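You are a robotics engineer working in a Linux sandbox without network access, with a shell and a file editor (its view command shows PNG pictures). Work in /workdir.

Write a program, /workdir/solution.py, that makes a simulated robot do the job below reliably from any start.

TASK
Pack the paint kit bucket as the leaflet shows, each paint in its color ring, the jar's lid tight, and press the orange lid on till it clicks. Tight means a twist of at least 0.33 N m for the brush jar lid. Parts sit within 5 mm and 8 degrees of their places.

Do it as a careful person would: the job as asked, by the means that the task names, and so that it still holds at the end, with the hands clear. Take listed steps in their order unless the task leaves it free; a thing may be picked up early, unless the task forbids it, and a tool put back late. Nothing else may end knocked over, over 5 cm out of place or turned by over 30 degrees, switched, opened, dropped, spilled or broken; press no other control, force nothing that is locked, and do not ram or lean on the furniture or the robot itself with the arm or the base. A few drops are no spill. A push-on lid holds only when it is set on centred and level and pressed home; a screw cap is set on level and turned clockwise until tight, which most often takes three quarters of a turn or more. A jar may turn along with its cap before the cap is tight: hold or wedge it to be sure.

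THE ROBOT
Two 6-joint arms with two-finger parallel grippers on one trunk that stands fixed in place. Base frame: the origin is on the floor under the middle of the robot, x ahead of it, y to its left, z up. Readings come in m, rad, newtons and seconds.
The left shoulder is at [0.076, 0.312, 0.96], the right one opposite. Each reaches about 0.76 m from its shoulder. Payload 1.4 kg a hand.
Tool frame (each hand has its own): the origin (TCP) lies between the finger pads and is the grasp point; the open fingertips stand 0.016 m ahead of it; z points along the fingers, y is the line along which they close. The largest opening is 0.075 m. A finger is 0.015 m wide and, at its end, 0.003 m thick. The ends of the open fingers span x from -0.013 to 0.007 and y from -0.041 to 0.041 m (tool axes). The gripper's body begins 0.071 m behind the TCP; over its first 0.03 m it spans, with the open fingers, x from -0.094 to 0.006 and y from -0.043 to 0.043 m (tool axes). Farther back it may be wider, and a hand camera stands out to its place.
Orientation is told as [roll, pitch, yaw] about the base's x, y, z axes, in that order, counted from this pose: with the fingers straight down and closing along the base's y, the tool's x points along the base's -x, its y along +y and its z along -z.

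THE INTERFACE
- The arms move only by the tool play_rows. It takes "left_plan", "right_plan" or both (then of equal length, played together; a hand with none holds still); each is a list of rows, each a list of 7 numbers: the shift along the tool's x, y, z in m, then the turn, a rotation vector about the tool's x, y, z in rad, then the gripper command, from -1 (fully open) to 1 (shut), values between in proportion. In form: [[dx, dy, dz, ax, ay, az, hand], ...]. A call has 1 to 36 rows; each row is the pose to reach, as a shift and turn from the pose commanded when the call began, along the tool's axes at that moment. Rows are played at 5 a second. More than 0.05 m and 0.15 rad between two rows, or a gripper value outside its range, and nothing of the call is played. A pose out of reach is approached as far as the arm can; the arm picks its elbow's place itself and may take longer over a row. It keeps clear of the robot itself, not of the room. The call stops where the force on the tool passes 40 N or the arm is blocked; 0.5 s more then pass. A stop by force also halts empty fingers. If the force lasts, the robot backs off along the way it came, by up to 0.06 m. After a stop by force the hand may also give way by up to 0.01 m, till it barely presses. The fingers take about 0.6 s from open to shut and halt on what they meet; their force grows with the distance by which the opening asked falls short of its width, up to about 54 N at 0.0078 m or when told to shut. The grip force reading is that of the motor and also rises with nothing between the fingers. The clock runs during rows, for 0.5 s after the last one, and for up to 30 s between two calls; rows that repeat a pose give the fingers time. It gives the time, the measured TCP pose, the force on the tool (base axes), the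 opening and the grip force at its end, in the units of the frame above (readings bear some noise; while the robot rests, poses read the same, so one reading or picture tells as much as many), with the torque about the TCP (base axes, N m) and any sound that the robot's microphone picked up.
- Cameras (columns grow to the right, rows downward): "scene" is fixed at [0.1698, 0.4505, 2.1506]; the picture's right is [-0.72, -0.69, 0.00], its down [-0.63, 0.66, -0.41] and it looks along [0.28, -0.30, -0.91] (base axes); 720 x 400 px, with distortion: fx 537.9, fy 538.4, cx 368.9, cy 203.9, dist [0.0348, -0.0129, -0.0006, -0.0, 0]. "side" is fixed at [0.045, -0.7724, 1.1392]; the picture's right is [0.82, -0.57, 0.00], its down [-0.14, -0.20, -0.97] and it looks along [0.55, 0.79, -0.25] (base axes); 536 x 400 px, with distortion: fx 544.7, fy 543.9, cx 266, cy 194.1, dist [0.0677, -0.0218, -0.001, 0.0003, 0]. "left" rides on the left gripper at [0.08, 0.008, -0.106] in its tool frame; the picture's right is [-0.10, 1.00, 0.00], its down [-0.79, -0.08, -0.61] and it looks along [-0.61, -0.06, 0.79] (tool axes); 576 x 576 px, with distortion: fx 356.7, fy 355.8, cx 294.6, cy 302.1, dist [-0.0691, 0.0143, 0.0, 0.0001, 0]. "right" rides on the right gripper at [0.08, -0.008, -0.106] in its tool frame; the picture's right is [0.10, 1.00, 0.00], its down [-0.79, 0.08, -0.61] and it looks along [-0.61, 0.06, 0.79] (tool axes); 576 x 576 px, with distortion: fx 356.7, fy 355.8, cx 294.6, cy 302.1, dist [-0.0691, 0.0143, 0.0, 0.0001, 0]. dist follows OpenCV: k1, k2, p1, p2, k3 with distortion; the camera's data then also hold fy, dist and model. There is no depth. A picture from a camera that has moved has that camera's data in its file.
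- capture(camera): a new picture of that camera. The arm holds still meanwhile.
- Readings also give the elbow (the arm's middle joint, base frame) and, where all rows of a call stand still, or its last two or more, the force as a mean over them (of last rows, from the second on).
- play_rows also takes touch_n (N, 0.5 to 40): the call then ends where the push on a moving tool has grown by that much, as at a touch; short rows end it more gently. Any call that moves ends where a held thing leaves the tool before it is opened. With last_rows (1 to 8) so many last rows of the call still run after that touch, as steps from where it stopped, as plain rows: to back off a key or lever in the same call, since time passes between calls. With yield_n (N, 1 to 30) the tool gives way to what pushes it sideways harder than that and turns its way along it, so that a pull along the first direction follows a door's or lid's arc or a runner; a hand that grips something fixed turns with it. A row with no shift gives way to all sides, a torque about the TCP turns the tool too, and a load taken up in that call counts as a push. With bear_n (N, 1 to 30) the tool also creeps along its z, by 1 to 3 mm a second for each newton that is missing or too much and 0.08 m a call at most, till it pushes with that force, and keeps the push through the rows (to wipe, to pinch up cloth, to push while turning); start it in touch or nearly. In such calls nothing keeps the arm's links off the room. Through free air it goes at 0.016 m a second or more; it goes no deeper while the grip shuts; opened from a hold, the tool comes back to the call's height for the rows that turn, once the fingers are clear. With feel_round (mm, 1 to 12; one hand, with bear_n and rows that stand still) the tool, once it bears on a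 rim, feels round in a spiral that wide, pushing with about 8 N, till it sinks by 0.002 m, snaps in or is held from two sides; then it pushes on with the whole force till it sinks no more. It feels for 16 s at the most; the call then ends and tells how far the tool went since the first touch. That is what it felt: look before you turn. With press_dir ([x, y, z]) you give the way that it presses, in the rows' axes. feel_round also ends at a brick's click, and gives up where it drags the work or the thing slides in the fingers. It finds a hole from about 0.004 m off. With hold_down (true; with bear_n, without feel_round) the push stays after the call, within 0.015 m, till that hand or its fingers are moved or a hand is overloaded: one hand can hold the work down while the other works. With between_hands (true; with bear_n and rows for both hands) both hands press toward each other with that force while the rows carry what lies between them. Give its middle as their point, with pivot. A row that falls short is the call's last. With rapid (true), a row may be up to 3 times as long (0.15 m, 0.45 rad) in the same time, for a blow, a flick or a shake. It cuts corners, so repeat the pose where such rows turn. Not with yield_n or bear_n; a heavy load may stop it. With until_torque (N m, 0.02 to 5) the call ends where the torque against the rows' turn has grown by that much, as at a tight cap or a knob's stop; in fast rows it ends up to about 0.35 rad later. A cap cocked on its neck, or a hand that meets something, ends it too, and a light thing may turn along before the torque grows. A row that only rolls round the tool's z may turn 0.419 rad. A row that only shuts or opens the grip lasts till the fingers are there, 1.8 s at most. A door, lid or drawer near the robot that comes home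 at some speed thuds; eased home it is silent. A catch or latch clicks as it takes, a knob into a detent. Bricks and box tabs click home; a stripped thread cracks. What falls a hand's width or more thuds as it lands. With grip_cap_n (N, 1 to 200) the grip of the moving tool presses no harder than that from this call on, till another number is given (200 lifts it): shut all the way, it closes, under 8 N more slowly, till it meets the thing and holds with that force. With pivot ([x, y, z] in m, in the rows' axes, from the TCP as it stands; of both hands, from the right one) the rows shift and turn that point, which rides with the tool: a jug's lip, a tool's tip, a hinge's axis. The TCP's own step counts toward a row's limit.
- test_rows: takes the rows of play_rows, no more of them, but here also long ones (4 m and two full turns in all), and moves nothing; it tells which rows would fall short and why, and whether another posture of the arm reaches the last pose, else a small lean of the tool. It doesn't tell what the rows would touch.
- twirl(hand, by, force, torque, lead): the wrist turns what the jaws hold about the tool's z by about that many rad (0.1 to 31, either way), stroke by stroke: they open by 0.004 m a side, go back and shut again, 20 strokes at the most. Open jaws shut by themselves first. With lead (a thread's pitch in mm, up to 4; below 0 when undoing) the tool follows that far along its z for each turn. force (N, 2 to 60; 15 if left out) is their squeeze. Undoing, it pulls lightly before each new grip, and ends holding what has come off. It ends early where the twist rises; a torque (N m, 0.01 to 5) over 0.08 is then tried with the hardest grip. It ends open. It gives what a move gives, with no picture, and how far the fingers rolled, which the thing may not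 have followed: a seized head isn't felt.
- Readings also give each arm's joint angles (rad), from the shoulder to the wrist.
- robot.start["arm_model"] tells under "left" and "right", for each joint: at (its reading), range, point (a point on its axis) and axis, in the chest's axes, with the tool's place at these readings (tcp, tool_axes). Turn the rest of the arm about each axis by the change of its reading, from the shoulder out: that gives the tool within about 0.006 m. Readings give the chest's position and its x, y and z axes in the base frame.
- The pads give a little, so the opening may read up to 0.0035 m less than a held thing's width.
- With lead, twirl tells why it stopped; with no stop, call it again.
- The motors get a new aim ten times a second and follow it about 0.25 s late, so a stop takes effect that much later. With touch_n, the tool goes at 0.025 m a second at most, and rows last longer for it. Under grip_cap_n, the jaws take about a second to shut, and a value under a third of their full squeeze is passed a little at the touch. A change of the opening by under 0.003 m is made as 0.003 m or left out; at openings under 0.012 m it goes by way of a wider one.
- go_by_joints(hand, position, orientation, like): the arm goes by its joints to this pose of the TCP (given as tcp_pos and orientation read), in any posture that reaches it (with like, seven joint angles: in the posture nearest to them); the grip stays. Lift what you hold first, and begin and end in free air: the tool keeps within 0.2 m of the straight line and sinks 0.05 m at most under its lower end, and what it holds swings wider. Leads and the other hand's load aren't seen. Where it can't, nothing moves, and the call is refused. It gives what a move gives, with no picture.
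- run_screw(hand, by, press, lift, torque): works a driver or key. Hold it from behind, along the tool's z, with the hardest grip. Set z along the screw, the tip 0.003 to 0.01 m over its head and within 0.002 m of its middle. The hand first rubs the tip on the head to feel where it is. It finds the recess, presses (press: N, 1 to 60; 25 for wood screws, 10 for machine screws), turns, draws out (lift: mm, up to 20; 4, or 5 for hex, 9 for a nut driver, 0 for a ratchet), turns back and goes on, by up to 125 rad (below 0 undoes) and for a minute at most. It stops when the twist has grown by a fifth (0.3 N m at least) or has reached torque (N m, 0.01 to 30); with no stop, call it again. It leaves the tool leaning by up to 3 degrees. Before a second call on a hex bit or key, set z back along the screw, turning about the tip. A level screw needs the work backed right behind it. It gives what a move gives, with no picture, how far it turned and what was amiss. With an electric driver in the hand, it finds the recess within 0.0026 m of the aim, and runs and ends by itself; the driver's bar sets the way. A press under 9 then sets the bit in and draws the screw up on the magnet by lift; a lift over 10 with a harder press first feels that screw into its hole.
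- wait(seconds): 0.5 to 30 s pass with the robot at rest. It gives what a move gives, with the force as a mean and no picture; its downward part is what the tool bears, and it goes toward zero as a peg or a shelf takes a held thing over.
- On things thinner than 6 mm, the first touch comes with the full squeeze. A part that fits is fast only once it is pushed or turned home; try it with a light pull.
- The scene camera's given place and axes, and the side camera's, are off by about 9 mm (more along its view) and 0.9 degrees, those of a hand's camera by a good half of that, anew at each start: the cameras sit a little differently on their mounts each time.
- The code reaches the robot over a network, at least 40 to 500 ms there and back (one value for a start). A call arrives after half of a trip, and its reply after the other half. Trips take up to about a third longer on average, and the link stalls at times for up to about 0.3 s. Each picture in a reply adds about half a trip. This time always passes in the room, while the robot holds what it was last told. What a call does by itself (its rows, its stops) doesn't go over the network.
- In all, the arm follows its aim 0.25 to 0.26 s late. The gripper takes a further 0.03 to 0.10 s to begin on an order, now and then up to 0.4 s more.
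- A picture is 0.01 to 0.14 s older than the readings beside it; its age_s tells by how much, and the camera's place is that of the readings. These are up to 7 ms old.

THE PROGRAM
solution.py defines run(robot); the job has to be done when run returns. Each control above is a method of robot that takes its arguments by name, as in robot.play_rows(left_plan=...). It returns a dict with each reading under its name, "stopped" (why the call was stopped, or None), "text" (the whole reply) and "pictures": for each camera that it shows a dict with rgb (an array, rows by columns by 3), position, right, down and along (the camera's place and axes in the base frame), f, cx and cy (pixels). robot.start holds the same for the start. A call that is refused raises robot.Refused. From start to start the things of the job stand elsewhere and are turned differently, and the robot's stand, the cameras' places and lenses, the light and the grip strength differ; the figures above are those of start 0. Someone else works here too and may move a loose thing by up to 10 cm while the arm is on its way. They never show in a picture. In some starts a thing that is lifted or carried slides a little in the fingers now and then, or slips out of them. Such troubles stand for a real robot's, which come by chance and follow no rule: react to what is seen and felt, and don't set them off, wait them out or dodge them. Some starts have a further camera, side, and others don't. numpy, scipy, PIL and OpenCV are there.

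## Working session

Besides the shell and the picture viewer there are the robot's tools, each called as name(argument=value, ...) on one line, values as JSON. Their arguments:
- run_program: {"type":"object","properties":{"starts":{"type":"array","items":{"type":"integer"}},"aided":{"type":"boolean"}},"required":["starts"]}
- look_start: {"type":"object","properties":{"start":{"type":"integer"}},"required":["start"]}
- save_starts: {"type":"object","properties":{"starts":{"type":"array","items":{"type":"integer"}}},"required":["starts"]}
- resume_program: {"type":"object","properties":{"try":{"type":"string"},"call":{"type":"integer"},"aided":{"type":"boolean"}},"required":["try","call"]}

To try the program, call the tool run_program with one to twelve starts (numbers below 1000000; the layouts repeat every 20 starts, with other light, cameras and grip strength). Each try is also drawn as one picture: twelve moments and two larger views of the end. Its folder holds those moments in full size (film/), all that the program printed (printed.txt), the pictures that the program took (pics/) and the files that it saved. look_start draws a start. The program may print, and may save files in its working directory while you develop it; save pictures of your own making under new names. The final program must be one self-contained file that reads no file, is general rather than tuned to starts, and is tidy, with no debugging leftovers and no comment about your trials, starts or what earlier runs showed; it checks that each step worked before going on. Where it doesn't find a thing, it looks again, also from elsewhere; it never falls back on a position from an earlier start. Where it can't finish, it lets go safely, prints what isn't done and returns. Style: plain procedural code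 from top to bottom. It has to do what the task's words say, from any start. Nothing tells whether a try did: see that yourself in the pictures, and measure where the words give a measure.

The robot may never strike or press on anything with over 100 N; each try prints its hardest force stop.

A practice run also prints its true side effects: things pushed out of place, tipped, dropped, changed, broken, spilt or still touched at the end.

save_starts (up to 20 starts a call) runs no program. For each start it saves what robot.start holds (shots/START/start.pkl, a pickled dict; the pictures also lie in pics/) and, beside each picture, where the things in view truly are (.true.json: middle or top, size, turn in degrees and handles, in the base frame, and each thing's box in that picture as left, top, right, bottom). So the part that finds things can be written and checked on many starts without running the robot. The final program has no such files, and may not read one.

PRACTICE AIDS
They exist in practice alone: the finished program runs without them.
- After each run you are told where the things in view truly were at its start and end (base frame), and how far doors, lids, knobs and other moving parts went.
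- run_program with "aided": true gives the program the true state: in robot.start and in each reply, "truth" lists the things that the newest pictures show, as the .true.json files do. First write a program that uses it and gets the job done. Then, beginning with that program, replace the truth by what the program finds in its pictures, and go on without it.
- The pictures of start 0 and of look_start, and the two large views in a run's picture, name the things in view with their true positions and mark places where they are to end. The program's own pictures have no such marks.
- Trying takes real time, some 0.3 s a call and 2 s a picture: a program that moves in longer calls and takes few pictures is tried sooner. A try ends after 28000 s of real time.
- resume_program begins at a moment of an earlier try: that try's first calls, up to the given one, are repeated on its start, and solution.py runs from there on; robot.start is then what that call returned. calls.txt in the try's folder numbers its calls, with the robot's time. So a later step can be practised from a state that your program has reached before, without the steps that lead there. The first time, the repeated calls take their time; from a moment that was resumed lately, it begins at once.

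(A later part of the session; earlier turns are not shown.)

```bash
cd /workdir && cat src/a_geom.py src/b_shapes.py src/c_state.py
```

```text
"""Packs the paint kit bucket in the order of its leaflet.

Every thing is a small model of prisms. Each picture is matched to the models' edges, and one Kalman filter
keeps the poses of the things together with the errors of the arms and cameras. The world frame is the base
frame lowered or raised so that the mat lies at z = 0.
"""
from types import SimpleNamespace as Record

import cv2
import numpy as np
from scipy.spatial.transform import Rotation

MM = 0.001
DEG = np.pi / 180
X, Y, Z = np.eye(3)
HANDS = ("left", "right")


# ---------------------------------------------------------------- frames

def frame(p=(0, 0, 0), R=np.eye(3)):
    p, R = np.asarray(p, float), np.asarray(R)
    T = np.zeros(np.broadcast_shapes(p.shape[:-1], R.shape[:-2]) + (4, 4))
    T[..., :3, :3], T[..., :3, 3], T[..., 3, 3] = R, p, 1
    return T


def turn(v):
    """Rotation matrices of rotation vectors."""
    v = np.array(v, float)
    return Rotation.from_rotvec(v.reshape(-1, 3)).as_matrix().reshape(v.shape + (3,))


def spin(axis, angle):
    return frame(R=turn(np.multiply.outer(angle, axis)))


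def rotvec(R):
    return Rotation.from_matrix(R[..., :3, :3].reshape(-1, 3, 3)).as_rotvec().reshape(R.shape[:-2] + (3,))


def inv(T):
    return np.linalg.inv(T)


def apply(T, P):
    if T.ndim == 2:
        return np.asarray(P) @ T[:3, :3].T + T[:3, 3]
    return np.asarray(P) @ np.swapaxes(T[..., :3, :3], -1, -2) + T[..., None, :3, 3]


def nudged(T, d):
    """T shifted by d[:3] and turned about its own origin by d[3:], both in the outer axes."""
    return frame(T[..., :3, 3] + d[..., :3], turn(d[..., 3:]) @ T[..., :3, :3])


def gap(A, B):
    """The nudge that takes A to B."""
    return np.concatenate([B[..., :3, 3] - A[..., :3, 3], rotvec(B @ inv(A))], -1)


def raised(T, dz):
    return frame(np.multiply.outer(dz, Z)) @ T


def norm(v):
    return np.linalg.norm(v, axis=-1)


def unit(v):
    return v / np.maximum(norm(v), 1e-12)[..., None]


def wrap(a, period=2 * np.pi):
    return (a + period / 2) % period - period / 2


def yaw_of(T):
    return np.arctan2(T[1, 0] - T[0, 1], T[0, 0] + T[1, 1])


def tilt_of(T):
    return np.arccos(np.clip(T[2, 2], -1, 1))


def between(a, b, n):
    """n even steps from a to b, without a."""
    return a + np.multiply.outer(np.arange(1, n + 1) / n, np.subtract(b, a))
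# ---------------------------------------------------------------- the parts of the kit (sizes in mm)

GREY, WHITE, BLACK = (125, 125, 125), (190, 189, 187), (45, 45, 48)
WOOD, SLATE, ORANGE, TEAL = (175, 145, 105), (80, 88, 97), (200, 100, 52), (62, 139, 149)
PAINTS = dict(yellow=(180, 155, 52), orange=(195, 104, 45), red=(175, 56, 53),
              purple=(98, 66, 135), blue=(57, 92, 168), green=(62, 114, 69))
HOLES = dict(jar=(-36, -68, 22.3), varnish=(38, -68, 19.3),
             yellow=(-39, -23, 16.3), orange=(-39, 23, 16.3), red=(-39, 69, 16.3),
             purple=(39, -23, 16.3), blue=(39, 23, 16.3), green=(39, 69, 16.3))
LYING = frame((0, 0, 8 * MM), turn(-X * np.pi / 2))


def solid(colour, hx, hy, r, z0, z1, x=0, y=0, holes=(), T=np.eye(4), edges="tbs"):
    """An upright prism over a rounded rectangle. edges names its visible outlines: top, bottom, sides."""
    hx, hy, r, z0, z1, x, y = np.array([hx, hy, r, z0, z1, x, y]) * MM
    a = np.linspace(0, 2 * np.pi, 24, endpoint=False)
    n = np.c_[np.cos(a), np.sin(a), 0 * a]
    d = np.abs(n[:, 0]) * (hx - r) + np.abs(n[:, 1]) * (hy - r) + r + n[:, 0] * x + n[:, 1] * y
    return Record(colour=np.array(colour, float), half=np.array([hx, hy]), r=r, z0=z0, z1=z1, mid=np.array([x, y]),
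                  holes=holes, edges=edges, T=T, normals=np.r_[n, [Z, -Z]], offsets=np.r_[d, z1, -z0])


def disc(colour, r, z0, z1, x=0, y=0, **more):
    return solid(colour, r, r, r, z0, z1, x, y, **more)


def kit_shapes():
    """The solids of each thing, about the middle of its foot, with y along its length."""
    def bore(name, edges):
        x, y, r = HOLES[name]
        return disc((95, 75, 55), r, 4, 200, x, y, edges=edges)

    def well(edges):
        return solid(WHITE, 70, 100.5, 22, 4, 200, edges=edges)

    def mouth(edges):
        return disc((52, 64, 72), 17.6, 3, 200, edges=edges)

    shade = np.multiply(SLATE, 0.7)
    shapes = dict(
        mat=[solid(GREY, 191, 440.4, 0, -3, 0, edges="t")],
        lid=[solid(ORANGE, 84, 114, 35.5, 0, 14.6), solid(ORANGE, 7, 44.7, 3, 14.6, 39)],
        caddy=[solid(WOOD, 66, 96, 20.5, 0, 28.5, holes=[bore(n, "" if n in PAINTS else "t") for n in HOLES]),
               solid(WOOD, 5.1, 40, 3.2, 28.5, 84),
               *[disc(c, 21.5, 28.5, 28.9, *HOLES[n][:2], holes=[bore(n, "t")], edges="t") for n, c in PAINTS.items()]],
        tray=[solid(SLATE, 74.5, 104.5, 27, 0, 12,
                    holes=[*[solid(shade, 15.6, 77.6, 0, 3, 200, x, edges="t") for x in (-46, 46)],
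                           *[disc(shade, 17.7, 3, 200, 0, y, edges="t") for y in (-66, 66)]]),
              solid(SLATE, 4.4, 27.8, 1, 12, 34)],
        bucket=[solid(WHITE, 79.2, 109.7, 31, 92, 135.5, edges="ts",
                      holes=[solid(WHITE, 76.6, 107.1, 28.5, 98.5, 200, edges="t"), well("")]),
                solid(WHITE, 72, 102.5, 24, 0, 98.5, holes=[well("tb")], edges="bs")],
        cap=[disc(TEAL, 22.5, 0, 16)])
    for k in "12":
        shapes["brush " + k] = [disc(WOOD, 7.9, -75.3, 25.5, T=LYING), solid(BLACK, 13, 8, 1, 25.5, 63, T=LYING, edges="bs"),
                                solid(BLACK, 13, 1.2, 1, 63, 75, T=LYING, edges="t")]
    for k in "12":
        shapes["dauber " + k] = [disc((180, 164, 85), 16, 0, 12), disc(WOOD, 7, 12, 30)]
    for name, c in reversed(PAINTS.items()):
        shapes[name] = [disc(np.multiply(c, 0.7), 15, 0, 14.4, edges="bs"), disc(WHITE, 15, 14.4, 39.4),
                        disc(c, 15, 39.4, 56, edges="s"), disc(c, 13, 56, 82, edges="ts")]
    shapes["varnish"] = [disc(WHITE, 18, 0, 56, edges="bs"), disc(WHITE, 15.5, 56, 61.5, edges=""), disc(BLACK, 15.5, 61.5, 82)]
    shapes["jar"] = [disc((88, 106, 116), 21, 0, 62, holes=[mouth("")], edges="bs"),
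                     disc((135, 165, 190), 19.4, 62, 76, holes=[mouth("t")], edges="ts")]
    return shapes


def outline(s, step):
    """Points round a solid's cross-section, with their outward normals."""
    core = s.half - s.r
    P, N = [], []
    for k, corner in enumerate([(1, 1), (-1, 1), (-1, -1), (1, -1)]):
        if s.r > 2 * MM:
            m = max(1, round(s.r * np.pi / 2 / step))
            a = (k + (np.arange(m) + 0.5) / m) * np.pi / 2
            N.append(np.c_[np.cos(a), np.sin(a)])
            P.append(corner * core + s.r * N[-1])
        m = int(2 * core[k % 2] / step)
        n = np.array([np.cos((k + 1) * np.pi / 2), np.sin((k + 1) * np.pi / 2)])
        t = ((np.arange(m) + 0.5) / max(m, 1) * 2 - 1) * core[k % 2]
        N.append(np.tile(n, (m, 1)))
        P.append(n * s.half + t[:, None] * [-n[1], n[0]])
    return np.concatenate(P) + s.mid, np.concatenate(N)


def skin_of(shape):
    """Points spread over a thing's sides."""
    P = []
    for s in shape:
        ring = outline(s, min(12 * MM, s.half.min()))[0] if s.z1 - s.z0 > MM else np.zeros((0, 2))
        for z in np.linspace(s.z0, s.z1, 2 + int((s.z1 - s.z0) / 0.03)):
            P.append(apply(s.T, np.c_[ring, np.full(len(ring), z)]))
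    return np.concatenate(P)


def outside(s, x, y, z):
    """How far points lie outside a solid; negative inside."""
    u, v = np.abs(x - s.mid[0]) - (s.half[0] - s.r), np.abs(y - s.mid[1]) - (s.half[1] - s.r)
    side = np.sqrt(np.maximum(u, 0) ** 2 + np.maximum(v, 0) ** 2) + np.minimum(np.maximum(u, v), 0) - s.r
    ends = np.maximum(s.z0 - z, z - s.z1)
    d = np.sqrt(np.maximum(side, 0) ** 2 + np.maximum(ends, 0) ** 2) + np.minimum(np.maximum(side, ends), 0)
    for hole in s.holes:
        d = np.maximum(d, -outside(hole, x, y, z))
    return d


def room(things, P, far=0.04):
    """How far points P (..., 3) lie from the nearest of these things, up to far."""
    points = np.ascontiguousarray(P.reshape(-1, 3).T)
    d = np.full(points.shape[1], far)
    for t in things:
        skin = apply(t.T, t.skin)
        low, high = skin.min(0) - far, skin.max(0) + far
        k = np.flatnonzero((points[1] > low[1]) & (points[1] < high[1]) & (points[2] < high[2]))
        k = k[(points[0, k] > low[0]) & (points[0, k] < high[0])]
        for s in t.shape if len(k) else ():
            T = inv(t.T @ s.T)
            d[k] = np.minimum(d[k], outside(s, *(T[:3, :3] @ points[:, k] + T[:3, 3:])))
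    return d.reshape(P.shape[:-1])


def span(s, eye, D):
    """Where rays enter and leave a solid, and the normals that face them there."""
    slope = D @ s.normals.T
    t = (s.offsets - s.normals @ eye) / np.where(np.abs(slope) < 1e-9, 1e-9, slope)
    near, far = np.where(slope < 0, t, -9.0), np.where(slope < 0, 9.0, t)
    return near.max(1), far.min(1), s.normals[near.argmax(1)], -s.normals[far.argmin(1)]


def cast(things, eye, D):
    """Distance, expected colour and owner of what unit rays D from the eye meet first."""
    depth, owner = np.full(len(D), 9.0), np.full(len(D), -1)
    colour = np.tile([110.0, 135.0, 118.0] if any(t.name == "mat" for t in things) else np.array(GREY, float), (len(D), 1))
    for index, thing in enumerate(things):
        for s in thing.shape:
            T = thing.T @ s.T
            origin, along = apply(inv(T), eye), D @ T[:3, :3]
            mid, size = np.r_[s.mid, (s.z0 + s.z1) / 2] - origin, norm(np.r_[s.half, (s.z1 - s.z0) / 2])
            k = np.flatnonzero((mid @ mid - (along @ mid) ** 2 < size ** 2) & (along @ mid > -size))
            if not len(k):
                continue
            t0, t1, n, _ = span(s, origin, along[k])
            c = np.tile(s.colour, (len(k), 1))
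            for hole in s.holes:
                h0, h1, _, wall = span(hole, origin, along[k])
                m = (h0 <= t0 + 1e-6) & (h1 > t0)
                t0[m], n[m], c[m] = h1[m], wall[m], hole.colour
            m = (t0 < t1) & (t0 > 0) & (t0 < depth[k])
            light = 0.72 + 0.28 * (n[m] @ T[2, :3])
            depth[k[m]], colour[k[m]], owner[k[m]] = t0[m], c[m] * light[:, None], index
    return depth, colour, owner


def edges_of(thing, eye, step):
    """Points and tangents, in the thing's own frame, of the edges that may show from the eye."""
    P, D = [], []
    for s in thing.shape:
        e = apply(inv(thing.T @ s.T), eye)[:2]
        points, tangents = [np.zeros((0, 3))], [np.zeros((0, 3))]
        for part in (s, *s.holes):
            p, n = outline(part, step)
            for letter, z in (("t", min(part.z1, s.z1)), ("b", part.z0)):
                if letter in part.edges:
                    points.append(np.c_[p, np.full(len(p), z)])
                    tangents.append(np.c_[-n[:, 1], n[:, 0], np.zeros(len(p))])
            corners = np.array([(1, 1), (-1, 1), (-1, -1), (1, -1)]) * (part.half - part.r) + part.mid
            v, ahead = corners - e, np.arctan2(*(part.mid - e)[::-1])
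            for side in (1, -1) if "s" in part.edges and norm(v).min() > part.r * 1.05 else ():
                a = wrap(np.arctan2(v[:, 1], v[:, 0]) - ahead) + side * np.arcsin(part.r / norm(v))
                i = np.argmax(side * a)
                q = corners[i] + side * part.r * np.array([-np.sin(a[i] + ahead), np.cos(a[i] + ahead)])
                m = max(1, int((part.z1 - part.z0) / step))
                points.append(np.c_[np.tile(q, (m, 1)), part.z0 + (np.arange(m) + 0.5) / m * (part.z1 - part.z0)])
                tangents.append(np.tile(Z, (m, 1)))
        P.append(apply(s.T, np.concatenate(points)))
        D.append(np.concatenate(tangents) @ s.T[:3, :3].T)
    return np.concatenate(P), np.concatenate(D)
# ---------------------------------------------------------------- the arms' model

JOINTS = [0, 1, 3, 4, 5, 6]
DOWN = frame(R=np.diag([-1.0, 1.0, -1.0]))
PLAY = np.array([7, 24, 13, 9, 11, 10]) * 1e-3
STIFFNESS = np.array([80, 80, 80, 10, 10, 10])


def new_arm(start, hand):
    model, chest = start["arm_model"][hand], np.array(start["chest position"])
    arm = Record(name=hand, zero=np.array(model["at"])[JOINTS], limits=np.array(model["range"])[JOINTS],
                 points=np.array(model["point"])[JOINTS] + chest, axes=unit(np.array(model["axis"])[JOINTS]),
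                 tool=frame(model["tcp"] + chest, turn(rotvec(np.transpose(model["tool_axes"])))))
    arm.limits[2, 0] = 0.42
    arm.skews = np.cross(np.eye(3), arm.axes[:, None])
    arm.q, arm.aim = arm.zero.copy(), arm.zero.copy()
    arm.way, arm.side, arm.strain = np.zeros((3, 6))
    arm.opening, arm.grip, arm.holds, arm.mount_support = start[hand + "_opening"], -1.0, None, 0.0
    picture = start["pictures"][hand]
    arm.given_mount = arm.mount = inv(tool_reading(start, hand)) @ camera_frame(picture)
    return arm


def tool_reading(reply, hand):
    return frame(reply[hand + "_tcp_pos"], Rotation.from_euler("xyz", reply[hand + "_orientation"]).as_matrix()) @ DOWN


def chain(arm, q):
    """The tool's pose, and each joint's point and axis, for joint angles q (..., 6)."""
    R, t = np.tile(np.eye(3), q.shape[:-1] + (1, 1)), np.zeros(q.shape[:-1] + (3,))
    points, axes = [], []
    for j, K in enumerate(arm.skews):
        points.append(R @ arm.points[j] + t)
        axes.append(R @ arm.axes[j])
        a = (q[..., j] - arm.zero[j])[..., None, None]
        R = R @ (np.eye(3) + np.sin(a) * K + (1 - np.cos(a)) * K @ K)
        t = points[-1] - R @ arm.points[j]
    return frame(t, R) @ arm.tool, np.stack(points, -2), np.stack(axes, -2)


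def solve(arm, goal, near=None):
    """Joint angles for tool poses as the motors read them, and their least distance from a joint's limit."""
    goal = goal.reshape(-1, 4, 4)
    if near is None:
        bearing = np.arctan2(*(goal[:, :2, 3] - arm.points[0, :2]).T[::-1])
        q = np.tile([0, 0.7, 1.0, 1.0, np.pi / 2, 0], (len(goal), 1))
        q[:, [0, 5]] = np.c_[bearing, wrap(bearing - np.arctan2(-goal[:, 0, 1], goal[:, 1, 1]))] * arm.axes[0, 2]
    else:
        q = near + np.zeros((len(goal), 6))
    for _ in range(16):
        T, points, axes = chain(arm, q)
        miss = gap(T, goal) * [1, 1, 1, 0.2, 0.2, 0.2]
        if np.abs(miss).max() < 1e-6:
            break
        J = np.concatenate([np.cross(axes, T[:, None, :3, 3] - points), 0.2 * axes], -1)
        step = (J @ np.linalg.solve(np.swapaxes(J, 1, 2) @ J + 2e-5 * np.eye(6), miss[..., None]))[..., 0]
        q = q + step / np.maximum(1, np.abs(step).max(1) / 0.4)[:, None]
        q[:, 2] = np.maximum(q[:, 2], 0.2)
    margin = np.minimum(q - arm.limits[:, 0], arm.limits[:, 1] - q).min(1)
    return q, np.where(norm(miss) < MM, margin, -1)


def bends(arm, q, way):
    """What each joint's true angle depends on: a constant, the weight that it bears and the way it last turned."""
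    T, points, axes = chain(arm, q)
    masses = [(points[..., 1, :] + points[..., 2, :]) / 2, (points[..., 2, :] + points[..., 3, :]) / 2,
              points[..., 4, :], points[..., 5, :], T[..., :3, :] @ [-0.04, 0, -0.09, 1]]
    torque = 0
    for k, (p, weight) in enumerate(zip(masses, (14, 10, 4.5, 3.5, 6.5))):
        torque = torque + (np.cross(p[..., None, :] - points, -weight * Z) * axes).sum(-1) * (np.arange(6) <= k + 1)
    return np.stack([np.ones_like(q), torque, way + 0 * q], -2)


# ---------------------------------------------------------------- what is known, and how well

ON_MAT = np.array([1, 1, 0.04, 0.15, 0.15, 12])
SHAKE = np.array([1, 1, 1, 4, 4, 4]) * 1e-3


def add_slot(w, spread, mean=0.0):
    """Appends unknowns to the filter and returns their indices."""
    slot = len(w.x) + np.arange(len(spread))
    w.x = np.r_[w.x, mean + np.zeros(len(spread))]
    w.P = np.pad(w.P, (0, len(spread)))
    w.P[slot, slot] = np.square(spread)
    return slot


def new_world(robot):
    start = robot.start
    w = Record(robot=robot, x=np.zeros(0), P=np.zeros((0, 0)), level=0.75, arms={}, cameras={}, things={},
               random=np.random.default_rng(0), reply=start)
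    w.base = add_slot(w, [0, 0, 0.04, 0.002, 0.002, 0])
    for hand in HANDS:
        arm = w.arms[hand] = new_arm(start, hand)
        arm.joint_slot = add_slot(w, np.array([[10, 15, 15, 35, 35, 35], [0, 2, 3, 10, 8, 8], [1.5, 1, 1, 2, 2, 2]]).ravel() * 1e-3,
                                  np.r_[np.zeros(12), -3, -0.7, -0.7, -2, -2.5, -2.5] * 1e-3)
        arm.slots = [add_slot(w, [0.003] * 3 + [0.006] * 3) for _ in range(2)] + [add_slot(w, SHAKE)]
    for name, picture in start["pictures"].items():
        if name not in HANDS:
            w.cameras[name] = Record(local=camera_frame(picture), slot=add_slot(w, [0.012] * 3 + [0.016] * 3))
    for name, shape in kit_shapes().items():
        skin = skin_of(shape)
        w.things[name] = Record(name=name, shape=shape, skin=skin, low=skin.min(0), high=skin.max(0), parent=None,
                                local=np.eye(4), T=np.eye(4), slot=add_slot(w, np.zeros(6)), known=False, doubted=False)
    refresh(w, w.x)
    return w


def follow(node, local, slot, x):
    """A frame that rides on another: its pose, and how its twist depends on the unknowns."""
    T, G = node[0] @ nudged(local, x[slot]), node[1].copy()
    R = node[0][:3, :3]
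    G[:3, slot[:3]] += R
    G[3:, slot[3:]] += R
    G[:3, slot[3:]] += np.cross(T[:3, 3], R.T).T
    return T, G


def node_of(w, name, x):
    """Pose and twist dependence of the world (None), the base, a hand, a fixed camera or a thing."""
    if name is None:
        return np.eye(4), np.zeros((6, len(x)))
    if name == "base":
        return follow(node_of(w, None, x), frame(-w.level * Z), w.base, x)
    if name in w.cameras:
        return follow(node_of(w, "base", x), w.cameras[name].local, w.cameras[name].slot, x)
    if name in w.things:
        thing = w.things[name]
        return follow(node_of(w, thing.parent, x), thing.local, thing.slot, x)
    arm, base = w.arms[name], node_of(w, "base", x)
    factors = bends(arm, arm.q, arm.way)
    T, points, axes = chain(arm, arm.q + (factors * x[arm.joint_slot].reshape(3, 6)).sum(0))
    node = follow(base, T, arm.slots[0], x)
    node[1][:, arm.joint_slot] += np.tile(np.c_[np.cross(apply(base[0], points), axes), axes].T, 3) * factors.ravel()
    for slot in arm.slots[1:]:
        node = follow(node, np.eye(4), slot, x)
    return node


def refresh(w, x):
    """Brings the poses of the hands and things in line with the unknowns x."""
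    for name, item in (*w.arms.items(), *w.things.items()):
        item.T, item.G = node_of(w, name, x)


def true_tool(w, arm, q):
    """Where the tool truly is at the readings q (..., 6)."""
    q = q + (bends(arm, q, arm.way) * w.x[arm.joint_slot].reshape(3, 6)).sum(-2)
    inner = nudged(np.eye(4), w.x[arm.slots[1]]) @ nudged(np.eye(4), w.x[arm.slots[2]])
    return node_of(w, "base", w.x)[0] @ nudged(chain(arm, q)[0], w.x[arm.slots[0]]) @ inner


def reach(w, arm, T, near=None):
    """The readings at which the tool truly is at the poses T, and their margin to the joints' limits."""
    inner = nudged(np.eye(4), w.x[arm.slots[1]]) @ nudged(np.eye(4), w.x[arm.slots[2]])
    q, margin = solve(arm, nudged(inv(node_of(w, "base", w.x)[0]) @ T @ inv(inner), -w.x[arm.slots[0]]), near)
    error, reading = w.x[arm.joint_slot].reshape(3, 6), q
    for _ in range(2):
        reading = q - (bends(arm, reading, arm.way) * error).sum(-2)
    return reading, np.where(margin < 0, margin, np.minimum(reading - arm.limits[:, 0], arm.limits[:, 1] - reading).min(1))


def loosen(w, slot, spread):
    w.P[slot, slot] += np.square(spread)


def put(w, name, parent, T, spread):
    """Takes a thing to be at T, give or take spread (mm, mrad; in the parent's axes), riding on the parent."""
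    thing = w.things[name]
    thing.parent, thing.local = parent, inv(node_of(w, parent, w.x)[0]) @ T
    thing.known, thing.doubted = True, False
    w.x[thing.slot], w.P[thing.slot, :], w.P[:, thing.slot] = 0, 0, 0
    loosen(w, thing.slot, np.multiply(spread, 1e-3))
    refresh(w, w.x)


def touches(w, name, parent, height):
    """Takes in that a thing's foot is at this height in the frame of the parent, as felt."""
    T, G = node_of(w, parent, w.x)
    foot, twist = w.things[name].T[:3, 3], w.things[name].G - G
    J = np.r_[Z, np.cross(foot, Z)] @ twist
    gain = w.P @ J / (J @ w.P @ J + MM ** 2)
    w.x, w.P = w.x + gain * (height - apply(inv(T), foot)[2]), w.P - np.outer(gain, J @ w.P)
    refresh(w, w.x)


def known(w, but=()):
    return [t for t in w.things.values() if t.known and t.name not in but]


def family(w, name):
    """A thing and all that rides on it."""
    return [name] + [n for t in w.things.values() if t.parent == name for n in family(w, t.name)]
```

```bash
cd /workdir && cat src/d_sight.py
```

```text
# ---------------------------------------------------------------- pictures

FINGER = np.array([(-42.5, 1.3, -31.1), (-16.5, -0.2, -0.9), (-4.2, -0.1, 13.4), (5.8, 0, 13.7),
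                   (7.3, 2.2, 13.3), (8, 6.6, -15), (8.7, 20.8, -50.9)]) * MM
FINGER_ROOT = np.array([(-66, 2, -57), (8.7, 24, -58), (8.7, 26, -72), (8.7, 2, -72), (-66, 2, -72)]) * MM


def camera_frame(picture):
    return frame(picture["position"], turn(rotvec(np.c_[picture["right"], picture["down"], picture["along"]])))


def project(pic, C, P):
    """Pixels of points P for the picture's lens standing at C."""
    Q = ((P - C[:3, 3]) @ C[:3, :3]).astype(P.dtype)
    z = np.maximum(Q[..., 2], 1e-3)
    x, y = Q[..., 0] / z, Q[..., 1] / z
    k1, k2, p1, p2 = pic.dist[:4].tolist()
    r = np.minimum(x * x + y * y, 2.0)
    g = 1 + k1 * r + k2 * r * r
    return np.stack([x * g + 2 * p1 * x * y + p2 * (r + 2 * x * x),
                     y * g + 2 * p2 * x * y + p1 * (r + 2 * y * y)], -1) * np.diag(pic.K)[:2] + pic.K[:2, 2]


def rays(pic, C, uv):
    xy = cv2.undistortPoints(uv.reshape(-1, 1, 2), pic.K, pic.dist)[:, 0]
    return unit(np.c_[xy, np.ones(len(xy))]) @ C[:3, :3].T


def sample(image, uv):
    flat = np.asarray(uv, np.float32).reshape(len(uv), -1, 2)
    return cv2.remap(image, flat, None, cv2.INTER_LINEAR, borderMode=cv2.BORDER_REPLICATE).reshape(uv.shape[:-1] + image.shape[2:])


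def tone(rgb):
    """Log brightness and two log colour ratios: steps in them do not depend on exposure or colour cast."""
    g = np.log(np.asarray(rgb, np.float32) + 10)
    return np.stack([0.7 * g.mean(-1), g[..., 0] - g[..., 1], (g[..., 0] + g[..., 1]) / 2 - g[..., 2]], -1)


def on_fingers(P, opening):
    """Points given for one finger, with y from its pad outward, placed on both."""
    return [(P + Y * opening / 2) * [1, side, 1] for side in (1, -1)]


def prepare(w, camera, picture):
    """A picture made ready for matching, with the hand's own gripper masked out."""
    image = cv2.GaussianBlur(picture["rgb"].astype(np.float32), (0, 0), 0.6)
    pic = Record(camera=camera, image=image, tones={}, dist=np.array(picture.get("dist", np.zeros(5)), float),
                 K=np.array([[picture["f"], 0, picture["cx"]], [0, picture.get("fy", picture["f"]), picture["cy"]], [0, 0, 1]]))
    clear = np.zeros(image.shape[:2], np.uint8)
    clear[1:-1, 1:-1] = 1
    if camera in HANDS:
        arm = w.arms[camera]
        if arm.mount_support < 0.85 and arm.opening > 0.07:
            find_mount(arm, pic)
        body = np.array([(x, y, z) for x in (-90, 10) for y in (-62, 62) for z in (-70, -100)]) * MM
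        for part in (*on_fingers(np.r_[FINGER, FINGER_ROOT], arm.opening), body):
            cv2.fillConvexPoly(clear, cv2.convexHull(project(pic, arm.mount, part).round().astype(np.int32)), 0)
    pic.clear = cv2.erode(clear, np.ones((7, 7), np.uint8)).astype(np.float32)
    pic.C = camera_node(w, camera, w.x)[0]
    return pic


def find_mount(arm, pic):
    """Finds where a hand's camera truly sits from the outline of the open fingers."""
    corners = [between(a, b, 2 * n)[::2] for a, b, n in zip(FINGER, FINGER[1:], (10, 8, 4, 1, 8, 16))]
    tangent = np.concatenate([np.tile(b - a, (len(c), 1)) for a, b, c in zip(FINGER, FINGER[1:], corners)])
    P, D = np.concatenate(on_fingers(np.concatenate(corners), arm.opening)), np.r_[tangent, tangent * [-1, 1, -1]]
    along = unit(project(pic, arm.given_mount, P + 1e-3 * D) - project(pic, arm.given_mount, P))
    n, grey = np.c_[along[:, 1], -along[:, 0]], pic.image.mean(-1)
    shifts = np.mgrid[-18:19:1.5, -12:13:1.5, -18:19:1.5].reshape(3, -1).T * MM
    uv = project(pic, arm.given_mount, P - shifts[:, None])
    rise = np.clip(np.log((sample(grey, uv + 3 * n) + 10) / (sample(grey, uv - 3 * n) + 10)), -0.2, 0.5)
    d = np.r_[shifts[rise.mean(1).argmax()], 0, 0, 0]
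    prior = np.diag(1 / np.square([0.006] * 3 + [0.004] * 3))
    for width in (5, 3, 2, 2):
        uv, s = project(pic, nudged(arm.given_mount, d), P), np.arange(-width - 1, width + 1.1, 0.5)
        line = sample(grey, uv[:, None] + s[:, None] * n[:, None])
        slope = line[:, 2:] - line[:, :-2]
        offset = s[1:-1][slope.argmax(1)]
        weight = np.clip((slope.max(1) - 2) / 4, 0, 1) / (1 + (2 * offset / width) ** 2)
        J = np.stack([((project(pic, nudged(arm.given_mount, d + e), P) - uv) * n).sum(1) / 1e-5 for e in np.eye(6) * 1e-5], 1)
        d = d + np.linalg.solve((J.T * weight) @ J + prior, (J.T * weight) @ offset - prior @ d)
    if weight.mean() > arm.mount_support:
        arm.mount, arm.mount_support = nudged(arm.given_mount, d), weight.mean()


def camera_node(w, camera, x):
    T, G = node_of(w, camera, x)
    return (T @ w.arms[camera].mount if camera in HANDS else T), G


def visible_edges(pic, C, things, among, count=None):
    """Edge points of things that should show among the others, each with the step in tone expected across it."""
    eye, found = C[:3, 3], []
    for thing in things:
        pitch = np.clip(norm(thing.T[:3, 3] - eye) / pic.K[0, 0] * 3, 3 * MM, 5 * MM) * (1 + 5 * thing.high[1])
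        local, tangent = edges_of(thing, eye, pitch)
        P = apply(thing.T, local)
        uv = project(pic, C, P)
        k = np.flatnonzero(((P - eye) @ C[:3, 2] > 0.03) & (sample(pic.clear, uv) > 0.99))
        along = unit(project(pic, C, P[k] + 1e-4 * tangent[k] @ thing.T[:3, :3].T) - uv[k])
        found.append((np.full(len(k), [t.name for t in among].index(thing.name)), local[k], P[k], uv[k], along[:, ::-1] * [-1, 1]))
    who, local, P, uv, n = (np.concatenate(column) for column in zip(*found))
    k, step = np.zeros(0, int), np.zeros((0, 3))
    if len(who):
        hits = cast(among, eye, rays(pic, C, np.r_[uv + 0.8 * n, uv - 0.8 * n]))
        depth, colour, owner = (a.reshape(2, len(who), *a.shape[1:]) for a in hits)
        step, beyond = tone(colour[0]) - tone(colour[1]), depth - norm(P - eye)
        k = np.flatnonzero((beyond.min(0) > -0.012) & (np.abs(beyond).min(0) < 0.012) & (owner == who).any(0) & (norm(step) > 0.06))
    if count and len(k) > count:
        k = k[np.linspace(0, len(k) - 1, count).astype(int)]
    names = np.array([t.name for t in among])
    return Record(who=names[who[k]], local=local[k], P=P[k], n=n[k], step=step[k])


def likeness(pic, C, P, edges, width):
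    """For each set of places P (sets, points, 3) of the edge points, how well the picture agrees, up to 1."""
    if width not in pic.tones:
        pic.tones[width] = tone(cv2.GaussianBlur(pic.image, (0, 0), 0.4 * width))
    uv, n, step = project(pic, C, P.astype(np.float32)), edges.n, edges.step.astype(np.float32)
    seen = sample(pic.tones[width], uv + width * n) - sample(pic.tones[width], uv - width * n)
    like = 2 * np.einsum("spc,pc->sp", seen, step) / (np.einsum("spc,spc->sp", seen, seen) + (step ** 2).sum(-1) + 0.02)
    return (like * sample(pic.clear, uv)).mean(1)


def best_twist(w, pic, C, edges, spread):
    """The small motion of some edge points, drawn from a covariance of twists, that suits the picture best."""
    values, vectors = np.linalg.eigh(spread)
    root, P = vectors * np.sqrt(np.maximum(values, 0)), edges.P
    stray = max(norm(project(pic, C, P + t[:3] + np.cross(t[3:], P)) - project(pic, C, P)).mean() for t in root.T)
    best, scale = np.zeros(6), 1.2
    while stray * scale > 1.5:
        draws = np.r_[[best], best + scale * w.random.normal(size=(1500 if stray * scale > 6 else 300, 6))]
        twists = draws @ root.T
        moved = apply(frame(twists[:, :3], np.eye(3) + np.cross(np.eye(3), twists[:, None, 3:])), P)
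        width = 8 if stray * scale > 20 else 4 if stray * scale > 6 else 2
        best = draws[(likeness(pic, C, moved, edges, width) - 0.002 * (draws ** 2).sum(1)).argmax()]
        scale *= 0.4
    return root @ best


def find_edges(pic, uv, n, step, width):
    """For each point the offset along n of the edge most like the expected one, and how sure that is."""
    s = np.arange(-width - 2, width + 2.1)
    line = uv[:, None] + s[:, None] * n[:, None]
    rgb = sum(sample(pic.image, line + k * n[:, None, ::-1] * [-1, 1]) for k in (-1.5, 0, 1.5)) / 3
    tones = tone(rgb)
    seen, raw = tones[:, 2:] - tones[:, :-2], norm(rgb[:, 2:] - rgb[:, :-2])
    size = norm(seen)
    like = (seen * unit(step)[:, None]).sum(-1) / np.maximum(size, 1e-6)
    peak = np.pad((raw[:, 1:-1] >= raw[:, :-2]) & (raw[:, 1:-1] > raw[:, 2:]), ((0, 0), (1, 1)))
    wanted = np.clip(0.3 * norm(step), 0.04, 0.25)[:, None]
    score = peak * np.clip((like - 0.3) / 0.6, 0, 1) * size ** 2 / (size ** 2 + wanted ** 2) * (sample(pic.clear, line[:, 1:-1]) > 0.99)
    i = np.clip((score * np.exp(-0.5 * (s[1:-1] / (0.8 * width)) ** 2)).argmax(1), 1, raw.shape[1] - 2)
    k = np.arange(len(uv))
    a, b, c = raw[k, i - 1], raw[k, i], raw[k, i + 1]
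    return s[1:-1][i] + np.clip(0.5 * (a - c) / np.minimum(a - 2 * b + c, -1e-6), -0.5, 0.5), score[k, i]


def rough_fit(w, pic):
    """A first guess of the unknowns: the camera is lined up with the scene, then each unsure thing by itself."""
    x, things = w.x.copy(), known(w)
    C, view = camera_node(w, pic.camera, x)
    standing = [t for t in things if t.parent not in HANDS]
    edges = visible_edges(pic, C, standing, things, 250)
    if len(edges.who) > 20:
        G = np.mean([w.things[name].G for name in edges.who], 0) - view
        spread = G @ w.P @ G.T
        x += w.P @ G.T @ np.linalg.solve(spread + 1e-10 * np.eye(6), best_twist(w, pic, C, edges, spread))
    for thing in things:
        own = w.P[np.ix_(thing.slot, thing.slot)]
        if np.trace(own[:3, :3]) > (1.5 * MM) ** 2:
            refresh(w, x)
            C, G = camera_node(w, pic.camera, x)[0], thing.G[:, thing.slot]
            edges = visible_edges(pic, C, [thing], things, 80)
            if len(edges.who) > 12:
                x[thing.slot] += np.linalg.solve(G, best_twist(w, pic, C, edges, G @ own @ G.T))
    return x


def fit(w, pic):
    """Updates the filter from a picture. Returns the share of each thing's edges that was found, and their number."""
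    x, things, widths = rough_fit(w, pic), known(w), (6, 4, 3, 2, 2) if pic.camera in HANDS else (3, 2, 2)
    for i, width in enumerate(widths):
        refresh(w, x)
        C, view = camera_node(w, pic.camera, x)
        if i % 2 == 0:
            edges = visible_edges(pic, C, things, things)
        H, pull, support = np.zeros_like(w.P), np.zeros(len(x)), {}
        for name in np.unique(edges.who):
            k, thing = edges.who == name, w.things[name]
            P, n = apply(thing.T, edges.local[k]), edges.n[k]
            uv = project(pic, C, P)
            offset, sure = find_edges(pic, uv, n, edges.step[k], width)
            weight = sure / (1 + (offset / (0.4 * width)) ** 2)
            support[name] = ((sure > 0.3) & (np.abs(offset) < 0.6 * width)).mean(), len(P)
            weight *= np.clip((support[name][0] - 0.25) / 0.2, 0, 1) / (1 + weight.sum() / 60)
            g = np.stack([((project(pic, C, P + e) - uv) * n).sum(1) / 1e-5 for e in np.eye(3) * 1e-5], 1)
            J, G = np.c_[g, np.cross(P, g)] / 0.8, thing.G - view
            H += G.T @ ((J.T * weight) @ J) @ G
            pull += G.T @ ((J.T * weight) @ offset) / 0.8
        after = np.linalg.solve(np.eye(len(x)) + w.P @ H, w.P)
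        x = w.x + after @ (pull + H @ (x - w.x))
    w.x, w.P, pic.C = x, (after + after.T) / 2, camera_node(w, pic.camera, x)[0]
    refresh(w, x)
    return support


def take_picture(w, camera):
    return prepare(w, camera, w.robot.capture(camera=camera)["pictures"][camera])


def leeway(thing):
    """How a thing is apt to shift, per unit of shift: in the fingers, in its seat or on the mat."""
    if thing.parent in HANDS:
        return np.array([1, 0.1, 1, 3, 20, 3])
    return np.array([1, 1, 1, 12, 12, 12]) if thing.parent else ON_MAT


def matched(support, names):
    """The share of these things' edges that was found."""
    shares, counts = np.array([support[name] for name in names if name in support] + [(0, 1)]).T
    return np.average(shares, weights=counts)


def look(w, camera):
    """Takes a picture and learns from it. What fits badly is given more freedom in a second go."""
    if camera in HANDS:
        loosen(w, w.arms[camera].slots[2], 0.25 * SHAKE)
    for thing in known(w):
        loosen(w, thing.slot, leeway(thing) * (0.7 if thing.parent in HANDS else 0.1) * MM)
    pic, before = take_picture(w, camera), (w.x.copy(), w.P.copy())
    pic.support = fit(w, pic)
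    poor = [name for name, (share, count) in pic.support.items() if share < 0.4 and count > 15 and name != "mat"]
    if poor:
        first = w.x, w.P, pic.C
        w.x, w.P = before
        for name in poor:
            loosen(w, w.things[name].slot, leeway(w.things[name]) * 5 * MM)
        if camera in HANDS and matched(pic.support, w.things) < 0.45:
            loosen(w, w.arms[camera].slots[2], 3 * SHAKE)
        refresh(w, w.x)
        second = fit(w, pic)
        if any(matched(second, [name]) > 0.5 for name in poor) and matched(second, w.things) > matched(pic.support, w.things):
            pic.support = second
        else:
            w.x, w.P, pic.C = first
            refresh(w, w.x)
    return pic


# ---------------------------------------------------------------- searching for things

TURNS = {"mat": 2, "lid": 2, "tray": 2, "bucket": 2, "caddy": 1, "brush 1": 1, "brush 2": 1}


def symmetry(name):
    """In how many turns about its upright axis a thing looks the same; 24 stands for round."""
    return TURNS.get(name, 24)


def grey_of(w, pic, C):
    """The tone that the grey mat has in this picture."""
    mat = w.things["mat"]
    P = np.mgrid[-0.18:0.18:0.01, -0.43:0.43:0.01, 0:1].reshape(3, -1).T
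    P = apply(mat.T, P) if mat.known else P + [0.58, 0, 0]
    uv = project(pic, C, P[room(known(w, ["mat"]), P) > 0.01])
    uv = uv[sample(pic.clear, uv) > 0.99]
    return np.median(tone(sample(pic.image, uv) if len(uv) > 50 else pic.image.reshape(-1, 3)), 0)


def patches(pic, C, thing, others=()):
    """Points on and closely round a thing, with the tones that they should have with the thing and without it."""
    uv = project(pic, C, apply(thing.T, thing.skin))
    low, high = np.clip([uv.min(0), uv.max(0)], 0, pic.clear.shape[::-1])
    rim = 0.1 * (high - low).min() + 1
    pitch = np.sqrt(np.prod(high - low + 2 * rim) / (400 if others else 110))
    uv = np.stack(np.meshgrid(*[np.arange(a - rim, b + rim, pitch) for a, b in zip(low, high)]), -1).reshape(-1, 2)
    D = rays(pic, C, uv)
    depth, colour, _ = cast([thing], C[:3, 3], D)
    behind, backdrop, _ = cast(others, C[:3, 3], D)
    own = depth < behind
    glossy = [np.hypot(colour, gloss * (colour.max(1, keepdims=True) > 70)) for gloss in (0, 60, 100)]
    return Record(P=C[:3, 3] + D * np.where(own, depth, -C[2, 3] / np.minimum(D[:, 2], -0.05))[:, None], own=own,
                  present=tone(np.where(own[:, None], glossy, backdrop)) - tone(GREY), absent=tone([backdrop]) - tone(GREY))


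def presence(pic, C, P, patch, grey):
    """For each set of places P (sets, points, 3) of the patches, how much better the colours fit with the thing: -1 to 1."""
    uv = project(pic, C, P.astype(np.float32))
    seen, clear = tone(sample(pic.image, uv)) - grey, sample(pic.clear, uv)
    weight = np.where(patch.own, 1, 0.3)
    without, within = ((((seen - model[:, None]) ** 2 @ [0.5, 1, 1]).min(0) * clear + 0.01) @ weight
                       for model in (patch.absent, patch.present))
    return (without - within) / (without + within)


def vacant(w, name, P, need=0.01):
    """Whether no other thing stands on the points P of the mat."""
    return room(known(w, ["mat", *family(w, name)]), P * [1, 1, 0] + 6 * MM * Z) > need


def search(w, pic, name, centre, radius, rest=np.eye(4)):
    """The pose on the mat, within a radius (x, y) of a centre, in which a thing suits the picture best, and how well."""
    probe, C = Record(**vars(w.things[name])), pic.C
    size = norm(np.ptp(apply(rest, probe.skin), axis=0)[:2]) / 2
    pixel = norm(np.r_[centre, 0] - C[:3, 3]) / pic.K[0, 0]
    pitch = 4 * MM if size < 0.06 else 6 * MM if size < 0.2 else 10 * MM
    width = max(1.5, round(0.8 * pitch / pixel))
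    period = 2 * np.pi / (symmetry(name) if rest[2, 2] > 0.9 else 1)
    yaws = np.arange(0, period, 2 * pitch / size) if period > 1 else [0.0]
    tiles = np.ceil(2 * np.array(radius) / (min(60 * pixel, 0.2) * (1 if size < 0.045 else 3)))
    anchors = [c + (np.arange(m) + 0.5 - m / 2) * 2 * r / m for c, r, m in zip(centre, radius, tiles)]
    shifts = np.stack(np.meshgrid(*[np.arange(-r, r, pitch) for r in radius / tiles], [0]), -1).reshape(-1, 3)
    others, grey, found = known(w, family(w, name)), grey_of(w, pic, C), []
    for anchor in np.stack(np.meshgrid(*anchors, [0]), -1).reshape(-1, 3):
        free = shifts[vacant(w, name, anchor + shifts)]
        for yaw in yaws if len(free) else ():
            probe.T = frame(anchor) @ spin(Z, yaw) @ rest
            edges = visible_edges(pic, C, [probe], [probe], 40 if size < 0.06 else 70)
            if len(edges.who) > 12:
                like = likeness(pic, C, edges.P + free[:, None], edges, width)
                k, patch = np.argsort(-like)[:40], patches(pic, C, probe)
                like = like[k] + presence(pic, C, patch.P + free[k, None], patch, grey) * (name != "mat")
                rival = np.where(norm(free[k] - free[k[like.argmax()]]) > 0.02, like, -9).argmax()
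                found += [(like[i], frame(free[k[i]]) @ probe.T) for i in {like.argmax(), rival}]
    best = -9, None
    for _, probe.T in sorted(found, key=lambda f: -f[0])[:10]:
        edges = visible_edges(pic, C, [probe], [probe, *others], 120)
        if len(edges.who) > 12:
            G = follow((np.eye(4), np.zeros((6, 6))), probe.T, np.arange(6), np.zeros(6))[1] * [1, 1, 0, 0, 0, 1 / size] * pitch
            twist = best_twist(w, pic, C, edges, G @ G.T)
            probe.T = nudged(probe.T, np.r_[twist[:3] + np.cross(twist[3:], probe.T[:3, 3]), twist[3:]])
            in_view = sample(pic.clear, project(pic, C, apply(probe.T, probe.skin))).mean()
            best = max(best, (min(1, in_view / 0.7) * agreement(pic, C, probe, others, grey), probe.T), key=lambda f: f[0])
    return best


def agreement(pic, C, thing, others, grey):
    """How well a thing's edges and colours show in a picture: near 0 if it isn't there, over 1 if it plainly is."""
    edges, patch = visible_edges(pic, C, [thing], [thing, *others], 150), patches(pic, C, thing, others)
    if len(edges.who) < 12:
        return 0.0
    offset, sure = find_edges(pic, project(pic, C, edges.P), edges.n, edges.step, 2)
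    share = (sure / (1 + (offset / 1.5) ** 4)).mean()
    return 2 * share if thing.name in ("mat", "bucket") else share + presence(pic, C, patch.P[None], patch, grey)[0]
```

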